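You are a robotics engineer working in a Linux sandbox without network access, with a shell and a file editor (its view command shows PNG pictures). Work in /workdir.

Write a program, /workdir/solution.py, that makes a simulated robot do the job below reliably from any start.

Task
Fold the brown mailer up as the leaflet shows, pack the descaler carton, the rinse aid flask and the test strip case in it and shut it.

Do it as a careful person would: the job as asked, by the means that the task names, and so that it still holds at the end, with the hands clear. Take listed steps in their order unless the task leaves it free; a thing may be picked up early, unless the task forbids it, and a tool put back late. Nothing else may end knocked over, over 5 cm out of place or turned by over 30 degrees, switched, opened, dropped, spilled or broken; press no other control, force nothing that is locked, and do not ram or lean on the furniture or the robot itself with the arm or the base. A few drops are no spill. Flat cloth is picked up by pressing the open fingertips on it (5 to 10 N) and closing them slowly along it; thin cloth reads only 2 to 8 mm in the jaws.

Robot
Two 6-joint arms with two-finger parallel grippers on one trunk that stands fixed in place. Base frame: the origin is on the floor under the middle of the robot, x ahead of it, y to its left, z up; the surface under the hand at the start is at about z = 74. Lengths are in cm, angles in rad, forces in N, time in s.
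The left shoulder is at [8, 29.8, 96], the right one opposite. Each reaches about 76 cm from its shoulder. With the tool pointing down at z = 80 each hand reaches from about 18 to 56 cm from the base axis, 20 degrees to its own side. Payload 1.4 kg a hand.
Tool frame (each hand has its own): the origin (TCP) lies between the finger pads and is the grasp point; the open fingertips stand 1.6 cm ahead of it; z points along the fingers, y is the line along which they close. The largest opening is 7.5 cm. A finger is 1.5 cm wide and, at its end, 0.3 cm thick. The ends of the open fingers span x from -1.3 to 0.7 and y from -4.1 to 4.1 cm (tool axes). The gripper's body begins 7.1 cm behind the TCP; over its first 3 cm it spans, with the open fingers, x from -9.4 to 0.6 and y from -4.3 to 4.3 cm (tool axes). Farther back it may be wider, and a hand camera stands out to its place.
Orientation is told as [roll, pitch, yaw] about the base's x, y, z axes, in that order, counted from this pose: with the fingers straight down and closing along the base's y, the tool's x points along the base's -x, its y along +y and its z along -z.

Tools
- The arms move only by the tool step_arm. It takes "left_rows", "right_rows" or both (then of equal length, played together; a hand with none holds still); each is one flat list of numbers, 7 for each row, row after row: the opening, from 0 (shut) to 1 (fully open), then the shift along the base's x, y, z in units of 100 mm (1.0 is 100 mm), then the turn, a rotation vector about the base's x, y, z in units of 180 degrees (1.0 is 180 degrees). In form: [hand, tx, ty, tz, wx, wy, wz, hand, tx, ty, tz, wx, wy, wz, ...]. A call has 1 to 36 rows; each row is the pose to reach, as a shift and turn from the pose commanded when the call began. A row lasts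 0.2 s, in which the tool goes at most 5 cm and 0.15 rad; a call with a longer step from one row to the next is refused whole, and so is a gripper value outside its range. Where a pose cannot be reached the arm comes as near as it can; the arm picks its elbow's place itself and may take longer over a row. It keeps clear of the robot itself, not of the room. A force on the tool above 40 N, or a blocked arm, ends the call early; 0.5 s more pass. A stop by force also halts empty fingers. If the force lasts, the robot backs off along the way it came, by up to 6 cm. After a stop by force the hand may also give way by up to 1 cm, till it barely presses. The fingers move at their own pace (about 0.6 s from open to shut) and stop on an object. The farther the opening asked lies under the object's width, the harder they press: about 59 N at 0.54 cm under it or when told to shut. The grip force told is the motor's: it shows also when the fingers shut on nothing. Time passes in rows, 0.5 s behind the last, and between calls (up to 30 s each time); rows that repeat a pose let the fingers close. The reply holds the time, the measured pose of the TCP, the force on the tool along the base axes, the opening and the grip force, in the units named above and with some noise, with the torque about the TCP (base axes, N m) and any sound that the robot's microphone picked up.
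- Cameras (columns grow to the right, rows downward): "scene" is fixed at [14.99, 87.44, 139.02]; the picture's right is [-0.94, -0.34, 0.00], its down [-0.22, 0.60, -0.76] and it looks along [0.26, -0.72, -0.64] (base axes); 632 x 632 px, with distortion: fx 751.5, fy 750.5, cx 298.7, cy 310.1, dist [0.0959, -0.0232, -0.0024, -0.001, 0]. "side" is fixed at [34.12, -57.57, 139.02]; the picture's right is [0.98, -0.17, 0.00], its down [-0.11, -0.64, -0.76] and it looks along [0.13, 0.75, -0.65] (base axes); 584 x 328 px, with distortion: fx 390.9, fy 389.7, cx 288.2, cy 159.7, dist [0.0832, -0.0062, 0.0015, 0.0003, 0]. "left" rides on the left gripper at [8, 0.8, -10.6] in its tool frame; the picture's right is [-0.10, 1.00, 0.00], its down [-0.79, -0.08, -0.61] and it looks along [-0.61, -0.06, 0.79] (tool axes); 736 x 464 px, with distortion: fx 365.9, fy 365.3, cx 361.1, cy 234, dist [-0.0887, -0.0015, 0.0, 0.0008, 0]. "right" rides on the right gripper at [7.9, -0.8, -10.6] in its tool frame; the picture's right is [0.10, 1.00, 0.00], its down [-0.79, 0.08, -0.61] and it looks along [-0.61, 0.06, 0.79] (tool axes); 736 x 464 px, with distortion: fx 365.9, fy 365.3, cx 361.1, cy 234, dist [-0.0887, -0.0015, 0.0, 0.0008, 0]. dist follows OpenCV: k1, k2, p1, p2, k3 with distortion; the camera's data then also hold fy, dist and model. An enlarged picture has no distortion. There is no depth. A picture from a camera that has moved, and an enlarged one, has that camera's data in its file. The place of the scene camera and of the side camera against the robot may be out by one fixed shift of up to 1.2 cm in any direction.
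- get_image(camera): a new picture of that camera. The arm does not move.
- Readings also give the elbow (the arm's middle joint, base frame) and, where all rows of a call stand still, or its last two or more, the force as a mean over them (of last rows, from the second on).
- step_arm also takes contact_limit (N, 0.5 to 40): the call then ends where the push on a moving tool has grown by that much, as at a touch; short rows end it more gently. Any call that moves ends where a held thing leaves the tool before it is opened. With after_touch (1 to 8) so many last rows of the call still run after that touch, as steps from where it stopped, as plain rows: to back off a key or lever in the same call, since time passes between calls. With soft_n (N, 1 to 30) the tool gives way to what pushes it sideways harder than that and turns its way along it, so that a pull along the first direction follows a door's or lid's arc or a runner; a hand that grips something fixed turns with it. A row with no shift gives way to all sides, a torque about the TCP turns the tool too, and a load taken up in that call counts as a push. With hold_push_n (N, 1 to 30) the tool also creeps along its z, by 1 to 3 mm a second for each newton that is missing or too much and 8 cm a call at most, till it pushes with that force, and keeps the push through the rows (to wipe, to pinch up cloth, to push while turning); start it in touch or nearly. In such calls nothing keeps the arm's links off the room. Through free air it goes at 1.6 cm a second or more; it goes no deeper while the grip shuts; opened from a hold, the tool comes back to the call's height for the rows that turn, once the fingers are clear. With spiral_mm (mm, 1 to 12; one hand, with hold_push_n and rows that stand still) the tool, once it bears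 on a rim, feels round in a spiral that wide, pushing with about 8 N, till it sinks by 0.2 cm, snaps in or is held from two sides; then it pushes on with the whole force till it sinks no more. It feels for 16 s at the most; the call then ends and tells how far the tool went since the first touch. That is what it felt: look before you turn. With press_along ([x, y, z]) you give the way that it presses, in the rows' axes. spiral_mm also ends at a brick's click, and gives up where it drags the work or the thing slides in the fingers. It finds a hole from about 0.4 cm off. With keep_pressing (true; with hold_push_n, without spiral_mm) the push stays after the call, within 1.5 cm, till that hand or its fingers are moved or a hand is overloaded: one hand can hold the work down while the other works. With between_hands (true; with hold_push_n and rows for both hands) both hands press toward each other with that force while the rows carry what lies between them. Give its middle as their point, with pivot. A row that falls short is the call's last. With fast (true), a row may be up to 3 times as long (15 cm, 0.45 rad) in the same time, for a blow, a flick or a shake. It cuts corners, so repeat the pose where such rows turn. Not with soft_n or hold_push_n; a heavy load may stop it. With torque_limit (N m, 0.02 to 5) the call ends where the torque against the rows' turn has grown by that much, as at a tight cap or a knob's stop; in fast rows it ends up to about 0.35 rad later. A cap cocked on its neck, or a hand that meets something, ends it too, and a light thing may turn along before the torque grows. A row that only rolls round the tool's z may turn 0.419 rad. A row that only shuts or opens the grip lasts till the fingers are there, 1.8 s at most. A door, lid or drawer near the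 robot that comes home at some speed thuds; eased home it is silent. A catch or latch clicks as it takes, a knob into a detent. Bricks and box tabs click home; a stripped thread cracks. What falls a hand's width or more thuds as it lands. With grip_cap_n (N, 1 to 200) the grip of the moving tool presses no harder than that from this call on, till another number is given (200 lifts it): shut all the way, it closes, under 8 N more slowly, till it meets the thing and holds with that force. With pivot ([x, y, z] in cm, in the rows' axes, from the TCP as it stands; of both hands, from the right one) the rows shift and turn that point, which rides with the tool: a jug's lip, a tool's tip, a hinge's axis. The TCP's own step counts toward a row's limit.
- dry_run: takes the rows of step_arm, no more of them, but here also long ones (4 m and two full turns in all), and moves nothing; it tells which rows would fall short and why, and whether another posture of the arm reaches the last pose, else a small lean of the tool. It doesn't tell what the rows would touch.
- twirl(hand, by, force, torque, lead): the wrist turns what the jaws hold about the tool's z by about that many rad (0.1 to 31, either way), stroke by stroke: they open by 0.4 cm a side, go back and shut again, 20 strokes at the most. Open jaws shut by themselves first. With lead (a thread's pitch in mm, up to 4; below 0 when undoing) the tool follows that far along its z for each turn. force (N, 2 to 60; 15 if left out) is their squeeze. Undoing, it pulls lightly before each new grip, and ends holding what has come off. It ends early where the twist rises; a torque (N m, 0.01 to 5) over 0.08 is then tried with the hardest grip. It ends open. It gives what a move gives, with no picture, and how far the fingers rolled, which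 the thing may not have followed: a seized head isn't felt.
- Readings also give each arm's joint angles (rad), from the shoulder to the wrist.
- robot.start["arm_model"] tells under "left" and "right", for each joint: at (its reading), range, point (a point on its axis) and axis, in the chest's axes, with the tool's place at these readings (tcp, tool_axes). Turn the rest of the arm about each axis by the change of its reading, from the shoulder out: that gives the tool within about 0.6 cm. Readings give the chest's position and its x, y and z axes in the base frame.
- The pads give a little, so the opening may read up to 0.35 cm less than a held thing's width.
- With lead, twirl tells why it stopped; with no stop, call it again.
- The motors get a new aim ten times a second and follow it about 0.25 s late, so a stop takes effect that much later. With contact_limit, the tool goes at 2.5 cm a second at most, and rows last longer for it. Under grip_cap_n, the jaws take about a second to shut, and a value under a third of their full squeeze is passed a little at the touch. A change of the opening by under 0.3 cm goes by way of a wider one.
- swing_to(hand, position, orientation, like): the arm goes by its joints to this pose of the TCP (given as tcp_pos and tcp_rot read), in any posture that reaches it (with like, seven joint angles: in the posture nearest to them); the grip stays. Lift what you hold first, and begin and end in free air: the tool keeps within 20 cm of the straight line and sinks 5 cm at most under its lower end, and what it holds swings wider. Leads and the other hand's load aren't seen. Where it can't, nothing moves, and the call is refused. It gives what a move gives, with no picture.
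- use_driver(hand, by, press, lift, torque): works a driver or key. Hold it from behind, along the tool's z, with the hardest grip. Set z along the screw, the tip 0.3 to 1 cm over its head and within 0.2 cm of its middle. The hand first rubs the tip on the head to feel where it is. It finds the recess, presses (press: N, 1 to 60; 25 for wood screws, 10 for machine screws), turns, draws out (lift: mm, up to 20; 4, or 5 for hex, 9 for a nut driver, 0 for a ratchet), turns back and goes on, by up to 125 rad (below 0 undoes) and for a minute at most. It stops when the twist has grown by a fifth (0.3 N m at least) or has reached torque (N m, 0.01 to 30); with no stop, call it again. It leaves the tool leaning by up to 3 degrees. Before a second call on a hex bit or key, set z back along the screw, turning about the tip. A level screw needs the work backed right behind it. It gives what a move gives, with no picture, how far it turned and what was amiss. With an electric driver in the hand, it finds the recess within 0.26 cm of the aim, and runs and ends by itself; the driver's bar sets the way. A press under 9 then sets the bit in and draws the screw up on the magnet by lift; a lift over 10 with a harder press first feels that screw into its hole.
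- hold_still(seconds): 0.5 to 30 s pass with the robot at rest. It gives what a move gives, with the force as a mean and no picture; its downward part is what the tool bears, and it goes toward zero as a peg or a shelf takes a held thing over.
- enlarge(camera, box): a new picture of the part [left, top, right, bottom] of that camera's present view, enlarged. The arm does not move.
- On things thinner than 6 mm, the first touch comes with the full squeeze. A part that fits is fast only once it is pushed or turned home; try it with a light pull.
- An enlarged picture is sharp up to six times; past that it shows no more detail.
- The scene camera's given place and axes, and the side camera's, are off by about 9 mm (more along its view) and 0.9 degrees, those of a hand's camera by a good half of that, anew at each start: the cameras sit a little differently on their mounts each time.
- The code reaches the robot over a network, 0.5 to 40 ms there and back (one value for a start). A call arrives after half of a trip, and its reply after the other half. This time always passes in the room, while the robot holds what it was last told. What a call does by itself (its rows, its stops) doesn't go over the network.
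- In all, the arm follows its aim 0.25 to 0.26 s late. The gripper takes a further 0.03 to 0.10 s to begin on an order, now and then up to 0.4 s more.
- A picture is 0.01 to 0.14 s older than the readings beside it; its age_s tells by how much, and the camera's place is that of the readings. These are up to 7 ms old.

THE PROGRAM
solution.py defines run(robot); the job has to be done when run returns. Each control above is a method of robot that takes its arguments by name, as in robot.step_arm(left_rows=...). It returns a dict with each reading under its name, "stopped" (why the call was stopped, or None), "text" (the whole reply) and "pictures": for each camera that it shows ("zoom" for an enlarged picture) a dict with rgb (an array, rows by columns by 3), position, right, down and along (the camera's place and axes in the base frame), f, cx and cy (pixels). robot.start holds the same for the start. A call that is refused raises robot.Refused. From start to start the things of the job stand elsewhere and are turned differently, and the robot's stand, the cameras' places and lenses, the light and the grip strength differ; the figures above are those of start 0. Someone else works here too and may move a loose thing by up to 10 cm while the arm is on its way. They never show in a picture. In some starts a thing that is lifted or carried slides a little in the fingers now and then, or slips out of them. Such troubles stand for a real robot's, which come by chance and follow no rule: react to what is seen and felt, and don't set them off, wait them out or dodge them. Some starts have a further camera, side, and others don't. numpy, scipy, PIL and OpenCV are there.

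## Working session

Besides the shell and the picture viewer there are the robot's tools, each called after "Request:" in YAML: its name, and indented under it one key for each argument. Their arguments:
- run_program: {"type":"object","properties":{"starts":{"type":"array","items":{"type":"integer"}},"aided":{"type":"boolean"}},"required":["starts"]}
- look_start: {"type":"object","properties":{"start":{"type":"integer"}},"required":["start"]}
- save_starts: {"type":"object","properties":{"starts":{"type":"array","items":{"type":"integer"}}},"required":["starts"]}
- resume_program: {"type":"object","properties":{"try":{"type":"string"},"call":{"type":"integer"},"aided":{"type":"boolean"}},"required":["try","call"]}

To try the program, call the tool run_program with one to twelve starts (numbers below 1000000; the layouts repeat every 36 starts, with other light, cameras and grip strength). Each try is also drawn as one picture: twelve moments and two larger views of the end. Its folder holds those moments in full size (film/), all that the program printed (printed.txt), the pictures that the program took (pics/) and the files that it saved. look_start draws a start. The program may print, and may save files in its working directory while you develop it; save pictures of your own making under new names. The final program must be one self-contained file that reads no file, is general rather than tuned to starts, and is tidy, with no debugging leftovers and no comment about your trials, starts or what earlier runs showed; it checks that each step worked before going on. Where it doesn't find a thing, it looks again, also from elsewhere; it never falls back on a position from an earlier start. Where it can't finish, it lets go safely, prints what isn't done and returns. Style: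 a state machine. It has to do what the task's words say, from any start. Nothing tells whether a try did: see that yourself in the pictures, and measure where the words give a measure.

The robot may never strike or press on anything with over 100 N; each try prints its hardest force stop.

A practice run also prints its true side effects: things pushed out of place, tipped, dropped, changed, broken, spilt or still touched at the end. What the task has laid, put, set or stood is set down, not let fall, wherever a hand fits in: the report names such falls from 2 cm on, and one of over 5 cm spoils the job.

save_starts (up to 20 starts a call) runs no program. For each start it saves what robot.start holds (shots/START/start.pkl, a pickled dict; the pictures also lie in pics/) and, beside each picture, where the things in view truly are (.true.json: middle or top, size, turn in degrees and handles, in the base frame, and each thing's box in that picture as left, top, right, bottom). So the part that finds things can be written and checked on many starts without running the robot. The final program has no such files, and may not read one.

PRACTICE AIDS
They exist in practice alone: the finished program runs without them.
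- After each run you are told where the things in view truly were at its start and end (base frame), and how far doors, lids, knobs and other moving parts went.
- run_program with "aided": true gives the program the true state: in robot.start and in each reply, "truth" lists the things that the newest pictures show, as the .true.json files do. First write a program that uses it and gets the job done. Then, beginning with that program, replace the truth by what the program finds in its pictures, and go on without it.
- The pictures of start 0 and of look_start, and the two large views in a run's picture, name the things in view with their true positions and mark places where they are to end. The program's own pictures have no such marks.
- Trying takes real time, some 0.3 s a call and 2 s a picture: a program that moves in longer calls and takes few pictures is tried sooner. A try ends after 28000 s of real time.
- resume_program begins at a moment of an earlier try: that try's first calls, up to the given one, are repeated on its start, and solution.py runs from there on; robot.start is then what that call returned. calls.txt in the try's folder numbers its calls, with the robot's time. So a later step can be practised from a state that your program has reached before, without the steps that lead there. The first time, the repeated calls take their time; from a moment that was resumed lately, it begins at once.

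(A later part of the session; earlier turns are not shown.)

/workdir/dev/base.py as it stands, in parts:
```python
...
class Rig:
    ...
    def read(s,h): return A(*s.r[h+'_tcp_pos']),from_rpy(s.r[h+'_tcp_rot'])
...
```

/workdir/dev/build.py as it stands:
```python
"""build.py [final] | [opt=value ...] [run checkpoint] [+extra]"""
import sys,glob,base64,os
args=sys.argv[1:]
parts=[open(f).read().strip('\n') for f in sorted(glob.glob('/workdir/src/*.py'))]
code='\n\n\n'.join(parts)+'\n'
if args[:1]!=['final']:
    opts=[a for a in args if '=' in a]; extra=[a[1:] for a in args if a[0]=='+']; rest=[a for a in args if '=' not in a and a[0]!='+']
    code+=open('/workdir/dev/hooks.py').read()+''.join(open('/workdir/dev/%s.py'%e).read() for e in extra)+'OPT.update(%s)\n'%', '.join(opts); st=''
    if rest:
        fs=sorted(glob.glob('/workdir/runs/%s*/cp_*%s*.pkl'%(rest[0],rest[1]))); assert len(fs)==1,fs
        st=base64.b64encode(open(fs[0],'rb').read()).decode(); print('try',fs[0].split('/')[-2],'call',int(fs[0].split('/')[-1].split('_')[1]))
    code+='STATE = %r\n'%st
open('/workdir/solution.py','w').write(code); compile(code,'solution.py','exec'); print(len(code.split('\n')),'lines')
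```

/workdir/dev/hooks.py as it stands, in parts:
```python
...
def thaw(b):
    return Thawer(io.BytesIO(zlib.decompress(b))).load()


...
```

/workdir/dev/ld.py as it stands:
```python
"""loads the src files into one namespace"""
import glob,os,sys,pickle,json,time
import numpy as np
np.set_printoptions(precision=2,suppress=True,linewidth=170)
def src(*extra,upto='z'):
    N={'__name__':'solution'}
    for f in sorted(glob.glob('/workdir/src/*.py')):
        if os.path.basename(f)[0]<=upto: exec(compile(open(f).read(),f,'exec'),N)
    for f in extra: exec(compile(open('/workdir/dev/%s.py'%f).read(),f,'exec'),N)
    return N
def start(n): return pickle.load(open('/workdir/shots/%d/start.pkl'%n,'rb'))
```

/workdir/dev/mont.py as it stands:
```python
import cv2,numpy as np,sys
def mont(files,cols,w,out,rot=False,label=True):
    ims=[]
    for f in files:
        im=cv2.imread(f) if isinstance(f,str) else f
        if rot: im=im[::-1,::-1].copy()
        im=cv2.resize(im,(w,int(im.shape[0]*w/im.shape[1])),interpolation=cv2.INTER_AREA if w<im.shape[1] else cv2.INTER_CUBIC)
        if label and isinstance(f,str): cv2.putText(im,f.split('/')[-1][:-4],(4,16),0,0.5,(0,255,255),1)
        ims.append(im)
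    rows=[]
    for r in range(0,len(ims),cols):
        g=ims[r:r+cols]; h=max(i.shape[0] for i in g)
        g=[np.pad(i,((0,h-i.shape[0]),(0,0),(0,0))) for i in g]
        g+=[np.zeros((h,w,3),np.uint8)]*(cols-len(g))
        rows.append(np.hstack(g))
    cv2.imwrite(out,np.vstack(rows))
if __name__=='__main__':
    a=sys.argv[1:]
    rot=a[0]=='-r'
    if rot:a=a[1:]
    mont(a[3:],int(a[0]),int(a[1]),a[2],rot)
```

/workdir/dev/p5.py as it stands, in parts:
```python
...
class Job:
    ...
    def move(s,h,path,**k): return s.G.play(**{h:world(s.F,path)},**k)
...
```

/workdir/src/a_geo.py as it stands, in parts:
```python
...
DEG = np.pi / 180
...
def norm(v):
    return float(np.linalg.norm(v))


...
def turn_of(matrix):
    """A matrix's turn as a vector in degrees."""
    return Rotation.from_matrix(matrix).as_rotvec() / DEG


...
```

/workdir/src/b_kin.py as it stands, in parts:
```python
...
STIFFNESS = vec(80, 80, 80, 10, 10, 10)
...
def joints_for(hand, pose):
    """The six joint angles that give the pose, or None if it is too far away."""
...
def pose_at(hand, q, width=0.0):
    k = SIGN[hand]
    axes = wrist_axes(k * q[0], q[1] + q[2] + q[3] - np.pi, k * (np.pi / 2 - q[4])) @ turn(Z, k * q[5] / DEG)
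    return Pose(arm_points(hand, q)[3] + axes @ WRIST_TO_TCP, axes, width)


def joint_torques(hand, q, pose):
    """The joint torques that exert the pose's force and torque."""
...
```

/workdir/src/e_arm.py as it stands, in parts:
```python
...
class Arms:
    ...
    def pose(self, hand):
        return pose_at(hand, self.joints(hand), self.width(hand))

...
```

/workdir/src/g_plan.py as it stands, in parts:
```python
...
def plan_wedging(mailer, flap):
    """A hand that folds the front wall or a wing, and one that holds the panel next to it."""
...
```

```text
start 8: the program ran to its end; ended at 139 s after 101 calls; force stops 0; side effects: none; picture: runs/057_start8/film.png
truly, at the start (base frame, cm): brown mailer middle [34.9, -5.0, 74.1], turned -48.0 degrees; descaler carton middle [20.5, -22.8, 74.9], turned 27.0 degrees; brown mailer inside top [35.2, -4.8, 74.3], turned -48.0 degrees; rinse aid flask middle [39.8, 31.2, 75.0], turned 75.0 degrees; test strip case middle [31.2, -31.1, 74.8], turned 55.0 degrees; brown mailer left outer wall middle [26.0, 4.9, 74.1], turned to -0.0 degrees (shut 90.0, open 0.0); brown mailer right front ear middle [36.3, -19.7, 74.1], turned to -0.0 degrees (shut 90.0, open 0.0); brown mailer left wall top middle [23.5, 7.7, 74.1], turned to 0.0 degrees (shut 90.0, open 0.0); brown mailer left back ear middle [33.5, 9.6, 74.1], turned to 0.0 degrees (shut 90.0, open 0.0); brown mailer left front ear middle [20.5, -2.0, 74.1], turned to -0.0 degrees (shut 90.0, open 0.0); brown mailer left inner wall middle [21.0, 10.5, 74.1], turned to 0.0 degrees (shut 90.0, open 0.0); brown mailer front wall middle [28.3, -10.9, 74.1], turned to 0.0 degrees (shut 90.0, open 0.0); brown mailer right outer wall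 middle [43.8, -15.0, 74.1], turned to -0.0 degrees (shut 90.0, open 0.0); brown mailer right wall top middle [46.3, -17.8, 74.1], turned to 0.0 degrees (shut 90.0, open 0.0); brown mailer back wall middle [41.5, 0.9, 74.1], turned to -0.0 degrees (shut 90.0, open 0.0); brown mailer right inner wall middle [48.8, -20.6, 74.1], turned to 0.0 degrees (shut 90.0, open 0.0)
truly, at the end (base frame, cm): brown mailer middle [34.9, -5.0, 74.1], turned -48.0 degrees; descaler carton middle [20.5, -22.8, 74.9], turned 27.0 degrees; brown mailer inside top [35.2, -4.8, 74.3], turned -48.0 degrees; rinse aid flask middle [39.8, 31.2, 75.0], turned 75.0 degrees; test strip case middle [29.4, -29.1, 76.2], turned 30.0 degrees; brown mailer right front ear middle [36.3, -19.7, 74.1], turned to -0.0 degrees (shut 90.0, open 0.0); brown mailer front wall middle [28.3, -10.9, 74.1], turned to 0.0 degrees (shut 90.0, open 0.0); brown mailer left lid wing middle [40.5, 15.0, 74.1], turned to 0.0 degrees (shut 90.0, open 0.0); brown mailer left back ear middle [33.5, 9.6, 74.1], turned to 0.0 degrees (shut 90.0, open 0.0); brown mailer right outer wall middle [43.8, -15.0, 74.1], turned to -0.0 degrees (shut 90.0, open 0.0); brown mailer left inner wall middle [21.0, 10.5, 74.1], turned to 0.0 degrees (shut 90.0, open 0.0); brown mailer right wall top middle [46.3, -17.8, 74.1], turned to 0.0 degrees (shut 90.0, open 0.0); brown mailer left wall top middle [23.5, 7.7, 74.1], turned to 0.0 degrees (shut 90.0, open 0.0); brown mailer right inner wall middle [48.8, -20.6, 74.1], turned to 0.0 degrees (shut 90.0, open 0.0); brown mailer left outer wall middle [26.0, 4.9, 74.1], turned to -0.0 degrees (shut 90.0, open 0.0); brown mailer left front ear middle [20.5, -2.0, 74.1], turned to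 -0.0 degrees (shut 90.0, open 0.0)
truly, parts that move: brown mailer left outer wall turns from 90 (shut) to 0 (open) degrees: -0 at the start, -0 to -0 on the way, -0 at the end; brown mailer right front ear turns from 90 (shut) to 0 (open) degrees: -0 at the start, -0 to -0 on the way, -0 at the end; brown mailer left wall top turns from 90 (shut) to 0 (open) degrees: 0 at the start, 0 to 0 on the way, 0 at the end; brown mailer left back ear turns from 90 (shut) to 0 (open) degrees: 0 at the start, 0 to 0 on the way, 0 at the end; brown mailer left front ear turns from 90 (shut) to 0 (open) degrees: -0 at the start, -0 to -0 on the way, -0 at the end; brown mailer left inner wall turns from 90 (shut) to 0 (open) degrees: 0 at the start, 0 to 0 on the way, 0 at the end; brown mailer front wall turns from 90 (shut) to 0 (open) degrees: 0 at the start, 0 to 0 on the way, 0 at the end; brown mailer right outer wall turns from 90 (shut) to 0 (open) degrees: -0 at the start, -0 to -0 on the way, -0 at the end
shift test strip case: the test strip case is not in the jaws
shift test strip case: the test strip case is not in the jaws
shift test strip case: the test strip case is not in the jaws
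shift test strip case: the test strip case is not in the jaws
shift test strip case: the test strip case is not in the jaws
Not done: the step "shift test strip case" keeps failing. Not packed: test strip case, descaler carton, rinse aid flask. The mailer is not shut.
surve@0 shift.tsc@61 ! shift.tsc@78 ! shift.tsc@93 ! shift.tsc@107 ! shift.tsc@122 ! end t139

start 9: the program ran to its end; ended at 209 s after 127 calls; force stops 0; side effects: none; picture: runs/057_start9/film.png
truly, at the start (base frame, cm): brown mailer middle [46.0, 9.1, 74.1], turned -107.0 degrees; descaler carton middle [31.1, -25.0, 74.9], turned -106.0 degrees; brown mailer inside top [46.4, 9.0, 74.3], turned -107.0 degrees; rinse aid flask middle [46.9, 36.9, 75.0], turned 166.0 degrees; test strip case middle [60.1, -18.8, 74.8], turned -113.0 degrees; brown mailer left front ear middle [41.1, 23.0, 74.1], turned to -0.0 degrees (shut 90.0, open 0.0); brown mailer front wall middle [37.5, 11.6, 74.1], turned to 0.0 degrees (shut 90.0, open 0.0); brown mailer right front ear middle [34.2, 0.2, 74.1], turned to -0.0 degrees (shut 90.0, open 0.0); brown mailer left outer wall middle [49.9, 21.8, 74.1], turned to 0.0 degrees (shut 90.0, open 0.0); brown mailer right inner wall middle [39.9, -10.8, 74.2], turned to -0.0 degrees (shut 90.0, open 0.0); brown mailer left wall top middle [51.0, 25.4, 74.2], turned to -0.0 degrees (shut 90.0, open 0.0); brown mailer right wall top middle [41.0, -7.3, 74.2], turned to -0.0 degrees (shut 90.0, open 0.0); brown mailer right outer wall middle [42.1, -3.7, 74.2], turned to 0.0 degrees (shut 90.0, open 0.0); brown mailer left inner wall middle [52.0, 29.0, 74.2], turned to -0.0 degrees (shut 90.0, open 0.0); brown mailer left back ear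 middle [57.8, 17.9, 74.1], turned to 0.0 degrees (shut 90.0, open 0.0); brown mailer back wall middle [54.5, 6.5, 74.1], turned to -0.0 degrees (shut 90.0, open 0.0)
truly, at the end (base frame, cm): brown mailer middle [46.0, 9.1, 74.1], turned -107.0 degrees; descaler carton middle [31.1, -25.0, 74.9], turned -106.0 degrees; brown mailer inside top [46.4, 9.0, 74.3], turned -107.0 degrees; rinse aid flask middle [46.9, 36.9, 75.0], turned 166.0 degrees; test strip case middle [60.1, -18.8, 74.8], turned -113.0 degrees; brown mailer left front ear middle [41.1, 23.0, 74.1], turned to -0.0 degrees (shut 90.0, open 0.0); brown mailer front wall middle [37.5, 11.6, 74.1], turned to 0.0 degrees (shut 90.0, open 0.0); brown mailer right inner wall middle [39.9, -10.8, 74.2], turned to -0.0 degrees (shut 90.0, open 0.0); brown mailer right wall top middle [41.0, -7.3, 74.2], turned to -0.0 degrees (shut 90.0, open 0.0); brown mailer left outer wall middle [49.9, 21.8, 74.1], turned to 0.0 degrees (shut 90.0, open 0.0); brown mailer left wall top middle [51.0, 25.4, 74.2], turned to -0.0 degrees (shut 90.0, open 0.0); brown mailer left inner wall middle [52.0, 29.0, 74.2], turned to -0.0 degrees (shut 90.0, open 0.0); brown mailer right outer wall middle [42.1, -3.7, 74.2], turned to 0.0 degrees (shut 90.0, open 0.0); brown mailer right front ear middle [34.2, 0.2, 74.1], turned to -0.0 degrees (shut 90.0, open 0.0); brown mailer right back ear middle [50.9, -4.8, 74.1], turned to 0.0 degrees (shut 90.0, open 0.0); brown mailer left back ear middle [57.8, 17.9, 74.1], turned to 0.0 degrees (shut 90.0, open 0.0)
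truly, parts that move: brown mailer left front ear turns from 90 (shut) to 0 (open) degrees: -0 at the start, -0 to -0 on the way, -0 at the end; brown mailer front wall turns from 90 (shut) to 0 (open) degrees: 0 at the start, 0 to 0 on the way, 0 at the end; brown mailer right front ear turns from 90 (shut) to 0 (open) degrees: -0 at the start, -0 to -0 on the way, -0 at the end; brown mailer left outer wall turns from 90 (shut) to 0 (open) degrees: 0 at the start, 0 to 0 on the way, 0 at the end; brown mailer right inner wall turns from 90 (shut) to 0 (open) degrees: -0 at the start, -0 to -0 on the way, -0 at the end; brown mailer left wall top turns from 90 (shut) to 0 (open) degrees: -0 at the start, -0 to -0 on the way, -0 at the end; brown mailer right wall top turns from 90 (shut) to 0 (open) degrees: -0 at the start, -0 to -0 on the way, -0 at the end; brown mailer right outer wall turns from 90 (shut) to 0 (open) degrees: 0 at the start, 0 to 0 on the way, 0 at the end
survey: the right hand has seen too little of the blank
survey: the right hand has seen too little of the blank
survey: the right hand has seen too little of the blank
survey: the right hand has seen too little of the blank
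survey: the right hand has seen too little of the blank
Not done: the step "survey" keeps failing. Not packed: test strip case, descaler carton, rinse aid flask. The mailer is not shut.
surve@0 ! surve@44 ! surve@84 ! surve@124 ! surve@164 ! end t208

start 10: the program ran to its end; ended at 81 s after 67 calls; force stops 0; side effects: none; picture: runs/057_start10/film.png
truly, at the start (base frame, cm): brown mailer middle [29.0, 6.7, 74.1], turned -83.0 degrees; descaler carton middle [28.5, -24.9, 74.9], turned 146.0 degrees; brown mailer inside top [29.3, 6.8, 74.3], turned -83.0 degrees; rinse aid flask middle [46.2, 30.4, 75.0], turned -116.0 degrees; test strip case middle [42.8, -18.0, 74.8], turned -68.0 degrees; brown mailer right wall top middle [31.1, -10.2, 74.1], turned to 0.0 degrees (shut 90.0, open 0.0); brown mailer right inner wall middle [31.6, -13.9, 74.1], turned to 0.0 degrees (shut 90.0, open 0.0); brown mailer right outer wall middle [30.6, -6.5, 74.1], turned to -0.0 degrees (shut 90.0, open 0.0); brown mailer right front ear middle [21.8, -6.2, 74.1], turned to -0.0 degrees (shut 90.0, open 0.0); brown mailer right back ear middle [39.1, -3.9, 74.1], turned to 0.0 degrees (shut 90.0, open 0.0); brown mailer back wall middle [37.7, 7.9, 74.1], turned to -0.0 degrees (shut 90.0, open 0.0); brown mailer left outer wall middle [27.3, 19.9, 74.1], turned to -0.0 degrees (shut 90.0, open 0.0); brown mailer left back ear middle [36.1, 19.6, 74.1], turned to 0.0 degrees (shut 90.0, open 0.0); brown mailer left wall top middle [26.8, 23.7, 74.1], turned to 0.0 degrees (shut 90.0, open 0.0); brown mailer front wall middle [20.2, 5.6, 74.1], turned to 0.0 degrees (shut 90.0, open 0.0); brown mailer left front ear middle [18.8, 17.4, 74.1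], turned to -0.0 degrees (shut 90.0, open 0.0)
truly, at the end (base frame, cm): brown mailer middle [29.0, 6.7, 74.1], turned -83.0 degrees; descaler carton middle [28.5, -24.9, 74.9], turned 146.0 degrees; brown mailer inside top [29.3, 6.8, 74.3], turned -83.0 degrees; rinse aid flask middle [46.2, 30.4, 75.0], turned -116.0 degrees; test strip case middle [42.8, -18.0, 74.8], turned -68.0 degrees; brown mailer left wall top middle [26.8, 23.7, 74.1], turned to 0.0 degrees (shut 90.0, open 0.0); brown mailer left inner wall middle [26.3, 27.4, 74.1], turned to 0.0 degrees (shut 90.0, open 0.0); brown mailer left outer wall middle [27.3, 19.9, 74.1], turned to -0.0 degrees (shut 90.0, open 0.0); brown mailer left back ear middle [36.1, 19.6, 74.1], turned to 0.0 degrees (shut 90.0, open 0.0); brown mailer right inner wall middle [31.6, -13.9, 74.1], turned to 0.0 degrees (shut 90.0, open 0.0); brown mailer left front ear middle [18.8, 17.4, 74.1], turned to -0.0 degrees (shut 90.0, open 0.0); brown mailer right wall top middle [31.1, -10.2, 74.1], turned to 0.0 degrees (shut 90.0, open 0.0); brown mailer left lid wing middle [44.9, 20.1, 74.1], turned to 0.0 degrees (shut 90.0, open 0.0); brown mailer back wall middle [37.7, 7.9, 74.1], turned to -0.0 degrees (shut 90.0, open 0.0); brown mailer right outer wall middle [30.6, -6.5, 74.1], turned to -0.0 degrees (shut 90.0, open 0.0); brown mailer right front ear middle [21.8, -6.2, 74.1], turned to -0.0 degrees (shut 90.0, open 0.0)
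truly, parts that move: brown mailer right wall top turns from 90 (shut) to 0 (open) degrees: 0 at the start, 0 to 0 on the way, 0 at the end; brown mailer right inner wall turns from 90 (shut) to 0 (open) degrees: 0 at the start, 0 to 0 on the way, 0 at the end; brown mailer right outer wall turns from 90 (shut) to 0 (open) degrees: -0 at the start, -0 to -0 on the way, -0 at the end; brown mailer right front ear turns from 90 (shut) to 0 (open) degrees: -0 at the start, -0 to -0 on the way, -0 at the end; brown mailer right back ear turns from 90 (shut) to 0 (open) degrees: 0 at the start, 0 to 0 on the way, 0 at the end; brown mailer back wall turns from 90 (shut) to 0 (open) degrees: -0 at the start, -0 to -0 on the way, -0 at the end; brown mailer left outer wall turns from 90 (shut) to 0 (open) degrees: -0 at the start, -0 to -0 on the way, -0 at the end; brown mailer left back ear turns from 90 (shut) to 0 (open) degrees: 0 at the start, 0 to 0 on the way, 0 at the end
survey: an arm fell short
survey: an arm fell short
survey: an arm fell short
survey: an arm fell short
survey: an arm fell short
Not done: the step "survey" keeps failing. Not packed: test strip case, descaler carton, rinse aid flask. The mailer is not shut.
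surve@0 ! surve@16 ! surve@30 ! surve@45 ! surve@59 ! end t81

start 11: the program ran to its end; ended at 78 s after 67 calls; force stops 0; side effects: none; picture: runs/057_start11/film.png
truly, at the start (base frame, cm): brown mailer middle [42.9, 7.0, 74.1], turned 98.0 degrees; descaler carton middle [33.2, -30.1, 74.9], turned -22.0 degrees; brown mailer inside top [42.5, 7.0, 74.3], turned 98.0 degrees; rinse aid flask middle [30.2, 25.1, 75.0], turned 117.0 degrees; test strip case middle [62.8, -15.9, 74.8], turned 179.0 degrees; brown mailer right back ear middle [32.6, 17.5, 74.1], turned to 0.0 degrees (shut 90.0, open 0.0); brown mailer right outer wall middle [41.0, 20.2, 74.1], turned to -0.0 degrees (shut 90.0, open 0.0); brown mailer right wall top middle [40.4, 23.9, 74.1], turned to 0.0 degrees (shut 90.0, open 0.0); brown mailer back wall middle [34.2, 5.7, 74.1], turned to -0.0 degrees (shut 90.0, open 0.0); brown mailer right lid wing middle [24.0, 15.6, 74.1], turned to 0.0 degrees (shut 90.0, open 0.0); brown mailer right inner wall middle [39.9, 27.6, 74.1], turned to 0.0 degrees (shut 90.0, open 0.0); brown mailer left lid wing middle [27.2, -6.7, 74.1], turned to 0.0 degrees (shut 90.0, open 0.0); brown mailer left back ear middle [36.0, -6.0, 74.1], turned to 0.0 degrees (shut 90.0, open 0.0); brown mailer right front ear middle [49.8, 20.1, 74.1], turned to -0.0 degrees (shut 90.0, open 0.0); brown mailer lid middle [25.6, 4.5, 74.1], turned to -0.0 degrees (shut 90.0, open 0.0); brown mailer left wall top middle [45.4, -9.9, 74.1], turned to 0.0 degrees (shut 90.0, open 0.0)
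truly, at the end (base frame, cm): brown mailer middle [42.9, 7.0, 74.1], turned 98.0 degrees; descaler carton middle [33.2, -30.1, 74.9], turned -22.0 degrees; brown mailer inside top [42.5, 7.0, 74.3], turned 98.0 degrees; rinse aid flask middle [30.2, 25.1, 75.0], turned 117.0 degrees; test strip case middle [62.8, -15.9, 74.8], turned 179.0 degrees; brown mailer right back ear middle [32.6, 17.5, 74.1], turned to 0.0 degrees (shut 90.0, open 0.0); brown mailer right lid wing middle [24.0, 15.6, 74.1], turned to 0.0 degrees (shut 90.0, open 0.0); brown mailer right wall top middle [40.4, 23.9, 74.1], turned to 0.0 degrees (shut 90.0, open 0.0); brown mailer right inner wall middle [39.9, 27.6, 74.1], turned to 0.0 degrees (shut 90.0, open 0.0); brown mailer right outer wall middle [41.0, 20.2, 74.1], turned to -0.0 degrees (shut 90.0, open 0.0); brown mailer left lid wing middle [27.2, -6.7, 74.1], turned to 0.0 degrees (shut 90.0, open 0.0); brown mailer left back ear middle [36.0, -6.0, 74.1], turned to 0.0 degrees (shut 90.0, open 0.0); brown mailer left inner wall middle [46.0, -13.6, 74.1], turned to 0.0 degrees (shut 90.0, open 0.0); brown mailer back wall middle [34.2, 5.7, 74.1], turned to -0.0 degrees (shut 90.0, open 0.0); brown mailer lid middle [25.6, 4.5, 74.1], turned to -0.0 degrees (shut 90.0, open 0.0); brown mailer left wall top middle [45.4, -9.9, 74.1], turned to 0.0 degrees (shut 90.0, open 0.0)
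truly, parts that move: brown mailer right back ear turns from 90 (shut) to 0 (open) degrees: 0 at the start, 0 to 0 on the way, 0 at the end; brown mailer right outer wall turns from 90 (shut) to 0 (open) degrees: -0 at the start, -0 to -0 on the way, -0 at the end; brown mailer right wall top turns from 90 (shut) to 0 (open) degrees: 0 at the start, 0 to 0 on the way, 0 at the end; brown mailer back wall turns from 90 (shut) to 0 (open) degrees: -0 at the start, -0 to -0 on the way, -0 at the end; brown mailer right lid wing turns from 90 (shut) to 0 (open) degrees: 0 at the start, 0 to 0 on the way, 0 at the end; brown mailer right inner wall turns from 90 (shut) to 0 (open) degrees: 0 at the start, 0 to 0 on the way, 0 at the end; brown mailer left lid wing turns from 90 (shut) to 0 (open) degrees: 0 at the start, 0 to 0 on the way, 0 at the end; brown mailer left back ear turns from 90 (shut) to 0 (open) degrees: 0 at the start, 0 to 0 on the way, 0 at the end
survey: an arm fell short
survey: an arm fell short
survey: an arm fell short
survey: an arm fell short
survey: an arm fell short
Not done: the step "survey" keeps failing. Not packed: test strip case, descaler carton, rinse aid flask. The mailer is not shut.
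surve@0 ! surve@15 ! surve@29 ! surve@43 ! surve@57 ! end t78
```

```bash
cd /workdir; head -12 runs/057_start0/log.txt | cut -c1-330; echo; head -8 runs/057_start5/log.txt | cut -c1-250; echo; head -20 runs/057_start9/log.txt | cut -c1-200
```

```text
   0 t   0 STATE survey
   6 t   6    survey>survey>sight_blank>reach:2278 l e[ 0.  -0.   0.3] F[ 3.  2. -1.] w7.49 | mailer[40.9, 17.5, 74.1] y122 t0 case[57.8, -12.6, 74.8] y-137 t0 carton[32.3, -14.8, 74.9] y130 t0 flask[35.6, 48.7, 75.0] y-142 t0
   8 t   8    survey>survey>sight_blank>reach:2278 l e[-0.1 -0.3 -0.1] F[-1. -2.  2.] w7.49 | 
  10 t  12    survey>survey>sight_blank>reach:2278 l e[-0.  -0.   0.3] F[ 4.  1. -1.] w7.49 | 
  13 t  15    survey>survey>sight_blank>reach:2278 l e[0. 0. 0.] F[-0. -1. -1.] w7.49 | 
  13 t  15 SETBACK
  13 t  15 STATE recover
  13 t  15 STATE survey
  19 t  20    survey>survey>sight_blank>reach:2278 l e[-0.3 -0.   0.1] F[ 2.  3. -1.] w7.49 | 
  21 t  22    survey>survey>sight_blank>reach:2278 l e[-0.1 -0.1 -0.2] F[-1. -2.  0.] w7.49 | 
  23 t  26    survey>survey>sight_blank>reach:2278 l e[ 0.2  0.2 -0.2] F[ 3.  1. -1.] w7.49 | 
  26 t  29    survey>survey>sight_blank>reach:2278 l e[0. 0. 0.] F[-1.  1.  0.] w7.49 | 

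   0 t   0 STATE survey
   6 t   4    survey>survey>park:2278 r e[ 0.   0.1 -0.2] F[1. 1. 2.] w7.51 | mailer[42.0, -16.5, 74.1] y-94 t0 case[64.9, -38.4, 74.8] y87 t0 carton[52.0, -37.9, 74.9] y28 t0 flask[65.3, 17.0, 75.0] y-40 t0
   7 t   7    survey>survey>sight_blank>reach:2278 l e[0.2 0.1 0. ] F[2. 2. 2.] w7.49 | 
   9 t   9    survey>survey>sight_blank>reach:2278 l e[-0.1  0.1  0. ] F[3. 1. 0.] w7.49 | 
  10 t   9 SETBACK
  10 t   9 STATE recover
  10 t   9 STATE survey
  16 t  13    survey>survey>sight_blank>reach:2278 l e[ 0.1 -0.1  0.4] F[-2. -2. -1.] w7.49 | 

   0 t   0 STATE survey
   6 t   8    survey>survey>park:2278 r e[-0.1  0.1  0. ] F[0. 3. 2.] w7.48 | mailer[46.0, 9.1, 74.1] y-107 t0 case[60.1, -18.8, 74.8] y-113 t0 carton[31.1, -25.0, 74.9] y-106 t0 flask[46.9, 36.9, 75.
   7 t  11    survey>survey>sight_blank>reach:2278 l e[-0.1  0.1  0.1] F[-0.  3.  1.] w7.50 | 
   9 t  14    survey>survey>sight_blank>reach:2278 l e[0.1 0.2 0.1] F[-2. -5. -2.] w7.50 | 
  11 t  18    survey>survey>sight_blank>reach:2278 l e[ 0.1  0.1 -0.3] F[-0.  1.  2.] w7.50 | 
  13 t  20    survey>survey>sight_blank>reach:2278 l e[ 0.  -0.   0.4] F[-4. -3. -2.] w7.50 | 
  15 t  24    survey>survey>sight_blank>reach:2278 l e[-0.1  0.3  0.4] F[1. 3. 1.] w7.50 | 
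  17 t  28    survey>survey>sight_blank>reach:2278 l e[-0.2  0.  -0.1] F[1. 2. 1.] w7.50 | 
  19 t  33    survey>survey>park:2278 l e[ 0.3 -0.1 -0. ] F[ 3. -0. -2.] w7.50 | 
  20 t  39    survey>survey>sight_blank>reach:2278 r e[-0.   0.2  0.2] F[ 5. -0. -2.] w7.48 | 
  22 t  42    survey>survey>sight_blank>reach:2278 r e[-0.   0.3  0. ] F[-2. -0.  1.] w7.48 | 
  24 t  44    survey>survey>sight_blank>reach:2278 r e[-0.  -0.2 -0.7] F[-0.  0.  1.] w7.48 | 
  25 t  44 SETBACK
  25 t  44 STATE recover
  25 t  44 STATE survey
  31 t  49    survey>survey>park:2278 r e[-0.1 -0.2  0.2] F[-2. -1. -2.] w7.48 | 
  32 t  51    survey>survey>sight_blank>reach:2278 l e[-0.1 -0.1 -0.1] F[ 0. -3. -2.] w7.50 | 
  34 t  54    survey>survey>sight_blank>reach:2278 l e[ 0.   0.1 -0.2] F[-1. -4. -2.] w7.50 | 
  36 t  57    survey>survey>sight_blank>reach:2278 l e[ 0.2 -0.1 -0.1] F[-0.  2.  2.] w7.50 | 
  38 t  60    survey>survey>sight_blank>reach:2278 l e[ 0.  -0.1 -0. ] F[-3. -3. -3.] w7.50 | 
```

```bash
cd /workdir; grep -v "park\|settle" runs/057_start7/log.txt | sed -n '/offsets/,$p' | cut -c1-215 | head -120
```

```text
  82 t 132   offsets [-0.95  0.09  0.13  1.29  0.6  -0.44] [ 1.74 -0.32 -0.33 -1.51  2.92 -1.58] mounts [ 0.55  0.02  0.82 -0.08  0.21  0.1 ] [ 0.11 -0.49  0.03  0.32 -0.22 -0.03]
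  82 t 132   mailer (36.3 7.3 -82)  items {'test': '53.0 -17.6 66', 'desc': '31.6 -24.4 -40', 'rins': '33.0 43.0 -19'} flat [36.86  0.   74.  ]
  82 t 132   shift [0.01 0.44 0.  ] yaw 1.3 true items {'test': ([52.2, -18.2, 74.8], 65.0), 'desc': ([30.7, -24.2, 74.9], -39.0), 'rins': ([34.3, 41.3, 75.0], -22.0)}
  82 t 132 STATE inspect
  85 t 132   look inspect:1841  (36.5 7.4 -82)  cpu 0.1
  85 t 132        off (-0.06 0.15 1.3)   | 
  85 t 132 STATE shift test strip case
  86 t 138    shift>pick>over_item>go_over>reach:2096 r e[-0.1  0.1 -0.2] F[ 1. -5. -0.] w7.50 | 
  88 t 140    shift>pick>over_item:2096 r e[-0.1 -0.  -0.2] F[ 1. -0.  1.] w7.50 | case[49.6, -22.9, 74.8] y65 t0
  90 t 143    shift>pick:2096 r e[ 0.1 -0.1  0.1] F[ 1. -0.  1.] w3.96 | 
  91 t 144    shift>pick:2096 r e[0.1 0.1 0.4] F[-1. -1. -0.] w1.57 | 
  91 t 144 SETBACK
  91 t 144 STATE recover
  92 t 145    recover>set_down:1819 r e[ 0.1  0.1 -0.2] F[-1.  0.  0.] w0.00 | 
  93 t 147    recover>set_down:1819 r e[0.1 0.  0.5] F[-0. -0. -1.] w0.98 | 
  93 t 147 STATE inspect
  97 t 150   look inspect:1841  (36.3 7.4 -82)  cpu 0.1
  97 t 150        off (-0.10 0.01 1.2)   | 
  97 t 150 STATE shift test strip case
  98 t 154    shift>pick>over_item>go_over>reach:2096 r e[ 0.1 -0.2 -0.1] F[ 0. -5. -0.] w7.48 | 
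  99 t 154 SETBACK
  99 t 154 STATE recover
  99 t 154 STATE inspect
 103 t 157   look inspect:1841  (36.3 7.3 -82)  cpu 0.2
 103 t 157        off (-0.00 0.02 1.2)   | 
 103 t 157 STATE shift test strip case
 104 t 160    shift>pick>over_item>go_over>reach:2096 r e[ 0.   0.2 -0. ] F[ 0. -3. -1.] w7.48 | 
 106 t 161    shift>pick>over_item:2096 r e[-0.1  0.6  0.1] F[-0. -1.  5.] w7.46 | 
 111 t 169    shift>pick:2096 r e[ 0.1 -0.  -0. ] F[-0. -3.  0.] w4.30 | 
 112 t 170    shift>pick:2096 r e[ 0.  -0.2  0.5] F[-0. -1. -2.] w4.30 | case[49.6, -22.8, 77.5] y65 t0
 113 t 173    shift>reach:2098 r e[-0.2 -0.4 -0.2] F[-0. -6.  0.] w4.27 | case[53.5, -24.1, 77.9] y-1 t4
 114 t 174    shift:2100 r e[-0.2  0.2 -0.1] F[-1. -0.  4.] w4.27 | case[53.0, -24.3, 75.0] y-2 t2
 115 t 175    shift>set_down:2102 r e[-0.2  0.2 -0.6] F[ 0. -1.  6.] w4.27 | 
 116 t 178    shift>set_down:2102 r e[-0.2 -0.1  0.8] F[-0.  0. -2.] w5.20 | case[52.9, -24.3, 74.8] y-2 t0
 116 t 178 STATE inspect
 120 t 181   look inspect:1841  (36.3 7.5 -82)  cpu 0.2
 120 t 181        off (-0.15 0.01 1.3)   | 
 120 t 181 STATE shift descaler carton
 121 t 186    shift>pick>over_item>go_over>reach:2096 r e[-0.1 -0.2  0.2] F[1. 0. 2.] w7.47 | 
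 123 t 187    shift>pick>over_item:2096 r e[0.1 0.1 0.2] F[ 1. -0.  1.] w7.47 | 
 128 t 193    shift>pick:2096 r e[0.  0.3 0.1] F[ 0.  3. -0.] w4.98 | 
 129 t 194    shift>pick:2096 r e[ 0.  -0.   0.3] F[-1. -1. -2.] w4.95 | carton[31.0, -24.3, 77.9] y-38 t1
 130 t 198    shift>reach:2098 r e[-0.  -0.3 -0.1] F[-1.  2. -1.] w4.95 | carton[24.8, -23.4, 78.4] y88 t0
 131 t 200    shift:2100 r e[-0.   0.   0.1] F[-0. -0.  2.] w4.95 | carton[24.5, -23.4, 75.4] y89 t0
 132 t 201    shift>set_down:2102 r e[ 0.1 -0.  -0. ] F[ 1. -0.  3.] w4.95 | carton[24.5, -23.3, 74.9] y89 t0
 133 t 201    shift>set_down:2102 r e[ 0.1 -0.1 -0.5] F[ 0. -3. 12.] w4.95 | 
 134 t 204    shift>set_down:2102 r e[ 0.2 -0.2  0.1] F[ 1. -0. -2.] w5.88 | 
 134 t 204 STATE inspect
 138 t 206   look inspect:1841  (36.4 7.4 -82)  cpu 0.2
 138 t 206        off (0.00 0.12 1.4)   | 
 138 t 206 STATE pry front
 139 t 212    pry>begin>go_over>reach:1943 l e[-0.4  0.2 -0.1] F[-2. -1.  1.] w7.52 | 
 142 t 212   look pry>begin:1943  (35.9 7.0 -82)  cpu 0.1
 142 t 212        off (0.27 -0.40 1.3)   | 
 143 t 214    pry>begin:1943 l e[ 0.2 -0.1 -0.1] F[0. 1. 0.] w7.52 | 
 145 t 217    pry:1945 l e[0.1 0.4 0. ] F[ 2.  4. 24.] w7.48 | 
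 146 t 219    pry:1947 l e[0.  0.5 0. ] F[-1. -1. 23.] w6.56 | mailer[35.9, 6.8, 74.2] y-83 t0
 147 t 222    pry:1948 l e[0.2 0.2 0.1] F[-2. -3. 20.] w6.55 | F31
 148 t 225    pry>let_go:1949 l e[0.1 0.2 0.3] F[3. 3. 1.] w7.50 | F9
 148 t 225 STATE inspect
 152 t 228   look inspect:1841  (36.0 7.4 -82) F8 cpu 0.2
 152 t 228        off (-0.18 0.09 1.4)   | 
 152 t 228 STATE fold front
 153 t 233    fold>hold>begin>go_over>reach:1954 l e[-0.  -0.2  0. ] F[-3. -2. -0.] w7.50 | 
 156 t 233   look fold>hold>begin:1954  (35.3 7.2 -82) F8 cpu 0.1
 156 t 233        off (-0.01 -0.61 0.6)   | 
 157 t 235    fold>hold>begin:1954 l e[0.1 0.1 0.1] F[0. 1. 1.] w7.50 | 
 159 t 238    fold>hold:1954 l e[-0.2 -0.4  0.4] F[-1. -2. 26.] w7.50 | 
 160 t 241    fold>begin>go_over>reach:1955 r e[ 0.1  0.2 -0.1] F[ 0. -0.  1.] w7.48 | 
 163 t 241   look fold>begin:1955  (36.0 7.0 -81) F9 cpu 0.1
 163 t 241        off (0.25 0.03 1.7)   | 
 164 t 243    fold>begin:1955 r e[-0.1  0.1  0.1] F[-0.  1.  2.] w7.48 | 
 165 t 244    fold:1957 r e[ 0.4 -0.3 -0.4] F[ 2. -8.  2.] w7.48 | 
 166 t 249    fold:1958 r e[-0.3  1.6  0.6] F[ 0. -8. 10.] w3.07 | F131 mailer[36.4, 6.9, 74.1] y-81 t0
 167 t 260    wait 10 | 
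 168 t 264    fold>let_go:1960 r e[0.1 0.1 0. ] F[-0.  0. -1.] w4.53 | F78
 169 t 267    fold>let_go:1961 l e[-0.1 -0.3  0.5] F[ 0. -0. -1.] w7.50 | 
 169 t 267 STATE inspect
 174 t 272   look inspect:1841  (36.5 7.5 -79) F78 cpu 0.3
 174 t 272        off (-0.16 0.13 1.5)   | 
 174 t 272 STATE carry
 175 t 275    carry>go_over>reach:1967 l e[0.2 0.2 0.3] F[ 0. -0.  1.] w3.97 | 
 176 t 276    carry>begin>go_over>reach:1969 l e[0.3 0.1 0.3] F[-1. -0.  1.] w3.97 | 
 179 t 276   look carry>begin:1969  (36.2 7.0 -80) F79 cpu 0.1
 179 t 276        off (0.34 -0.32 1.4)   | 
 180 t 277    carry>begin:1969 l e[ 0.3  0.  -0.1] F[0. 0. 2.] w3.97 | 
 182 t 280    carry>shut_on:1970 l e[-0.  -0.1 -0.1] F[1. 1. 1.] w0.23 | 
 183 t 282    carry:1972 l e[ 0.1  0.1 -0.2] F[-3. -1.  1.] w0.23 | mailer[37.0, 0.3, 74.2] y-90 t0
 186 t 286    carry>let_go:1976 l e[-0.1 -0.1  0.5] F[-0.  0. -1.] w3.06 | 
 186 t 286 STATE inspect
 190 t 289   look inspect:1841  (37.4 0.8 -89) F77 cpu 0.2
 190 t 289        off (-0.26 0.27 1.1)   | 
 190 t 289 STATE pry right wing
 191 t 293    pry>begin>go_over>reach:1943 r e[ 0.1  0.2 -0.4] F[ 2. -5.  1.] w7.20 | 
 194 t 293   look pry>begin:1943  (37.6 0.2 -89) F77 cpu 0.1
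 194 t 293        off (0.33 0.51 1.2)   | 
 195 t 294    pry>begin:1943 r e[-0.2  0.1  0.2] F[-1. -1.  1.] w7.20 | 
 200 t 301    pry:1945 r e[-0.7  0.9  0.3] F[ 2. -2. 24.] w7.19 | 
 201 t 302    pry:1947 r e[-0.6  0.8  0.3] F[ 3. -3. 25.] w6.20 | mailer[37.1, 0.0, 74.2] y-90 t0
 204 t 308    pry:1948 r e[-0.4  0.7  0.2] F[-0. -1. 20.] w5.41 | rw9
 205 t 311    pry>let_go:1949 r e[-0.4  0.2  1.1] F[-2.  4. -0.] w7.50 | 
 205 t 311 STATE inspect
 209 t 314   look inspect:1841  (37.3 0.6 -89) F77 rw9 cpu 0.2
 209 t 314        off (-0.03 0.17 0.9)   | 
 209 t 314 STATE fold right wing
 210 t 318    fold>hold>begin>go_over>reach:1954 l e[-0.2  0.3  0. ] F[-2. -4. -0.] w7.50 | 
 213 t 318   look fold>hold>begin:1954  (37.2 0.4 -89) F77 rw10 cpu 0.1
 213 t 318        off (0.14 0.04 1.1)   | 
 214 t 320    fold>hold>begin:1954 l e[ 0.   0.1 -0.1] F[-1.  0.  2.] w7.50 | 
 216 t 323    fold>hold:1954 l e[0. 0. 0.] F[-1. -3.  8.] w7.49 |  stopped in row 9 (left hand): the arm was blocked (hand on something outside); the commanded pose is now the measured one
 216 t 323 SETBACK
 216 t 323 STATE recover
 217 t 325    recover:1824 l e[0.2 0.9 2.2] F[ 0. -1. -2.] w7.49 | mailer[36.8, 0.1, 74.2] y-89 t0
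 217 t 325 STATE inspect
 221 t 328   look inspect:1841  (37.1 0.6 -88) F77 rw9 cpu 0.2
 221 t 328        off (-0.06 0.24 0.9)   | 
 221 t 328 STATE fold right wing
 222 t 331    fold>hold>begin>go_over>reach:1954 l e[0.5 0.9 1.5] F[-2. -3.  0.] w7.49 | 
 225 t 331   look fold>hold>begin:1954  (36.9 0.4 -88) F77 rw10 cpu 0.1
 225 t 331        off (0.12 0.07 0.8)   | 
```

```bash
cd /workdir; grep -v "park\|settle\| off (\|look\|STATE insp" runs/057_start7/log.txt | sed -n '/^ 22[5-9] /,$p' | cut -c1-200 | head -40; ls runs/057_start7/cp_*fold*; cat > /tmp/a1.py <<'E'
from ld import *
N=src('hooks'); globals().update(N)
import glob
for f in sorted(glob.glob('/workdir/runs/057_start7/cp_*fold*')):
    d=thaw(open(f,'rb').read()); M=d['data']['mailer']; w,h=plan_wedging(M,d['state'][1]); p=M.frame.pose(h.move['press'][-1]); q=joints_for(h.hand,p); dq=joint_torques(h.hand,q,p)/STIFFNESS; o=pose_at(h.hand,q+dq)
    print(f[-28:],h.hand,'dq',dq/DEG,'dp',o.place-p.place,'%.1f'%norm(o.place-p.place),'rot %.0f'%norm(turn_of(o.axes@p.axes.T)),'z',p.axes[:,2],'x',p.axes[:,0])
E
sim/run /tmp/a1.py
```

```text
 226 t 333    fold>hold>begin:1954 l e[ 0.1 -0.5 -0. ] F[-1.  1.  1.] w7.49 | 
 231 t 339    fold>hold:1954 l e[0.4 0.9 1.4] F[-2. -4. 27.] w7.48 | 
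 232 t 343    fold>begin>go_over>reach:1955 r e[ 0.4 -0.2 -0.2] F[-1. -6.  0.] w0.00 | 
 236 t 344    fold>begin:1955 r e[ 0.2 -0.4 -0.8] F[0. 0. 1.] w0.00 | 
 241 t 350    fold:1957 r e[-0.   0.1  0. ] F[ 6. -4.  1.] w0.00 | 
 242 t 355    fold:1958 r e[-1.9  1.1  0.5] F[ 7. -8. 12.] w0.00 | rw172
 243 t 361    wait 6 | 
 244 t 364    fold>let_go:1960 r e[-0.3 -0.   0.6] F[-0.  5. -0.] w4.57 | rw102
 245 t 368    fold>let_go:1961 l e[0.3 0.4 1. ] F[-1. -1. -1.] w7.49 | 
 250 t 374 STATE pry left wing
 251 t 377    pry>begin>go_over>reach:1943 l e[0.  0.4 0.7] F[-2. -4.  0.] w7.20 | 
 255 t 379    pry>begin:1943 l e[-0.4 -0.   0. ] F[-1. -0.  1.] w7.20 | 
 260 t 385    pry:1945 l e[0.4 1.1 0.9] F[-2. -3. 24.] w7.19 | 
 261 t 386    pry:1947 l e[0.4 1.1 0.8] F[-1. -3. 24.] w6.23 | 
 262 t 390    pry:1948 l e[0.2 0.8 0.5] F[-2. -2. 21.] w5.63 | lw34
 263 t 393    pry>let_go:1949 l e[0.2 0.3 0.8] F[ 2.  4. -0.] w7.50 | lw13
 267 t 396 STATE fold left wing
 268 t 400    fold>hold>begin>go_over>reach:1954 r e[-0.1  0.6  1.1] F[ 2. -5. -0.] w7.52 | 
 272 t 402    fold>hold>begin:1954 r e[-0.   0.3  0.2] F[-0.  0.  1.] w7.52 | 
 275 t 406    fold>hold:1954 r e[0. 0. 0.] F[ 1. -0.  6.] w7.51 |  stopped in row 9 (right hand): the arm was blocked (hand on something outside); the commanded pose is now the measured one
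 275 t 406 SETBACK
 275 t 406 STATE recover
 276 t 408    recover:1824 r e[-0.5  0.7  1.6] F[ 0.  0. -1.] w7.52 | mailer[36.5, 0.2, 74.2] y-90 t0
 280 t 411 STATE fold left wing
 281 t 415    fold>hold>begin>go_over>reach:1954 r e[-0.8  1.   1.6] F[ 2. -4.  0.] w7.52 | 
 285 t 416    fold>hold>begin:1954 r e[-0.3 -0.1  0.3] F[-0.  0.  1.] w7.52 | 
 290 t 423    fold>hold:1954 r e[0. 0. 0.] F[-0. -1.  7.] w7.51 |  stopped in row 9 (right hand): the arm was blocked (hand on something outside); the commanded pose is now the measured one
 290 t 423 SETBACK
 290 t 423 STATE recover
 291 t 425    recover:1824 r e[-0.5  0.5  0.9] F[ 1. -1. -1.] w7.52 | mailer[36.2, 0.2, 74.2] y-90 t0
 295 t 428 END surve@0 ! surve@21 ! surve@61 ! surve@78 shift.tsc@132 ! shift.tsc@150 ! shift.tsc@157 shift.dc@181 pry.f@206 fold.f@228 carry@272 pry.rw@289 fold.rw@314 ! fold.rw@328 pry.lw@374 fold.l
runs/057_start7/cp_0152_fold_front.pkl
runs/057_start7/cp_0209_fold_right_wing.pkl
runs/057_start7/cp_0221_fold_right_wing.pkl
runs/057_start7/cp_0267_fold_left_wing.pkl
runs/057_start7/cp_0280_fold_left_wing.pkl
runs/057_start7/cp_0295_fold_left_wing.pkl
tart7/cp_0152_fold_front.pkl left dq [  0.     5.33   1.65 -15.47   6.54   0.  ] dp [ 3.1   0.81 -6.1 ] 6.9 rot 11 z [-0.34 -0.05 -0.94] x [-0.93 -0.14  0.34]
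/cp_0209_fold_right_wing.pkl left dq [ 0.    9.15  5.4  12.46  2.59 -0.  ] dp [-11.84   5.46  -9.89] 16.4 rot 27 z [ 0.38 -0.37 -0.85] x [-0.61  0.59 -0.53]
/cp_0221_fold_right_wing.pkl left dq [ 0.    9.07  5.37 12.53  2.49  0.  ] dp [-11.85   5.41  -9.73] 16.3 rot 27 z [ 0.39 -0.36 -0.85] x [-0.62  0.58 -0.53]
7/cp_0267_fold_left_wing.pkl right dq [ 0.    9.33  5.48 12.39  2.68 -0.  ] dp [-11.69  -5.93 -10.24] 16.6 rot 27 z [ 0.36  0.39 -0.85] x [-0.58 -0.62 -0.53]
7/cp_0280_fold_left_wing.pkl right dq [ 0.    9.24  5.44 12.45  2.6  -0.  ] dp [-11.7   -5.87 -10.07] 16.5 rot 27 z [ 0.37  0.38 -0.85] x [-0.59 -0.61 -0.53]
7/cp_0295_fold_left_wing.pkl right dq [ 0.    9.17  5.41 12.5   2.54 -0.  ] dp [-11.67  -5.89  -9.94] 16.4 rot 27 z [ 0.37  0.38 -0.85] x [-0.59 -0.61 -0.53]
```

```bash
cd /workdir; grep -v "park\|settle\|STATE insp\|look\| off (" runs/057_start8/log.txt | sed -n '/offsets/,$p' | cut -c1-215 | head -24; ls runs/057_start8/pics | tr '\n' ' ' | sed 's/[0-9a-z_]*.json //g' | cut -c1-600
```

```text
  33 t  61   offsets [ 0.65 -0.31  0.73 -0.51  1.34 -0.85] [-1.54  0.46 -0.53  1.86 -2.68 -2.55] mounts [ 0.81  0.15 -0.29 -0.48 -0.1  -0.02] [ 0.1   0.13 -0.51 -0.4  -0.59  0.34]
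  33 t  61   mailer (34.8 -5.1 -49)  items {'test': '30.7 -31.3 55', 'desc': '19.6 -22.7 26', 'rins': '40.6 30.5 72'} flat [32.18  0.   74.  ]
  33 t  61   shift [-0.06 -0.09  0.  ] yaw -1.0 true items {'test': ([31.2, -31.1, 74.8], 55.0), 'desc': ([20.5, -22.8, 74.9], 27.0), 'rins': ([39.8, 31.2, 75.0], 75.0)}
  36 t  61 STATE shift test strip case
  37 t  66    shift>pick>over_item>go_over>reach:2096 r e[0.  0.2 0.1] F[-0.  0.  2.] w7.49 | 
  39 t  68    shift>pick>over_item:2096 r e[-0.3  0.5 -0.1] F[ 1. -0.  1.] w7.49 | case[32.7, -32.0, 76.2] y50 t86
  43 t  73    shift>pick:2096 r e[0.1 0.  0. ] F[-2. -0. -0.] w2.98 | case[30.5, -30.4, 76.2] y54 t84
  43 t  73 SETBACK
  43 t  73 STATE recover
  44 t  73    recover>set_down:1819 r e[ 0.  -0.1 -0.4] F[-0.  1.  8.] w1.61 | case[30.2, -30.2, 76.2] y55 t90
  45 t  76    recover>set_down:1819 r e[-0.2 -0.4  0.1] F[-1.  0. -0.] w2.49 | case[30.0, -30.0, 76.2] y54 t86
  49 t  78 STATE shift test strip case
  50 t  80    shift>pick>over_item>go_over>reach:2096 r e[0.2 0.  0. ] F[0. 0. 1.] w7.51 | 
  52 t  82    shift>pick>over_item:2096 r e[0.1 0.1 0.1] F[-1.  2.  2.] w7.51 | 
  57 t  88    shift>pick:2096 r e[-0.1 -0.  -0.2] F[-1.  0.  0.] w3.01 | case[30.1, -30.2, 76.2] y49 t86
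  57 t  88 SETBACK
  57 t  88 STATE recover
  58 t  89    recover>set_down:1819 r e[-0.1 -0.  -0.6] F[-1. -1.  6.] w1.61 | case[30.4, -30.6, 76.2] y45 t89
  59 t  92    recover>set_down:1819 r e[-0.2 -0.1  0.3] F[ 1.  0. -1.] w2.53 | case[30.3, -30.4, 76.2] y45 t86
  63 t  93 STATE shift test strip case
  64 t  96    shift>pick>over_item>go_over>reach:2096 r e[0. 0. 0.] F[-1.  0.  1.] w7.51 | 
  66 t  98    shift>pick>over_item:2096 r e[0. 0. 0.] F[-0.  1.  2.] w7.51 | 
  67 t 100    shift>pick:2096 r e[-0.  -0.   0.1] F[0. 0. 2.] w2.56 | case[30.5, -30.7, 76.2] y41 t92
  67 t 100 SETBACK
000_left.png 000_right.png 000_scene.png 000_side.png 003_scene.png 004_left.png 005_right.png 009_left.png 012_left.png 014_left.png 017_left.png 019_left.png 022_left.png 027_right.png 029_right.png 032_right.png 034_right.png 037_right.png 039_right.png 043_scene.png 044_left.png 045_right.png 047_right.png 058_scene.png 059_left.png 060_right.png 062_right.png 074_scene.png 075_left.png 076_right.png 078_right.png 087_scene.png 088_left.png 089_right.png 091_right.png 102_scene.png 103_left.png 104_right.png 106_right.png 118_scene.png 119_left.png 120_right.png 
```

```bash
cd /workdir; head -14 runs/057_start8/calls.txt | tr '\n' ';'; sed -n '34,39p' runs/057_start8/calls.txt | tr '\n' ';'; wc -l runs/057_start8/calls.txt; cat runs/057_start8/pics/047_right.json; python3 dev/mont.py 2 600 view/a.png runs/057_start8/pics/047_right.png runs/057_start8/pics/062_right.png
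```

```text
1 0.8 s swing_to;2 1.5 s swing_to;3 1.5 s get_image;4 1.6 s get_image;5 1.6 s get_image;6 6.5 s step_arm;7 11.1 s step_arm;8 11.1 s get_image;9 14.4 s step_arm;10 14.4 s get_image;11 17.5 s step_arm;12 17.5 s get_image;13 20.3 s step_arm;14 20.3 s get_image;34 64.0 s get_image;35 64.0 s get_image;36 64.0 s get_image;37 66.2 s step_arm;38 66.2 s get_image;39 68.0 s step_arm;101 runs/057_start8/calls.txt
{"position": [26.51, -37.78, 93.66], "right": [-0.8582, 0.5113, -0.0453], "down": [0.3884, 0.7046, 0.5939], "along": [0.3356, 0.4921, -0.8033], "f": 365.9, "cx": 361.1, "cy": 234.0, "fy": 365.3, "dist": [-0.0887, -0.0015, 0.0, 0.0008, 0], "model": "radial", "age_s": 0.114}
```

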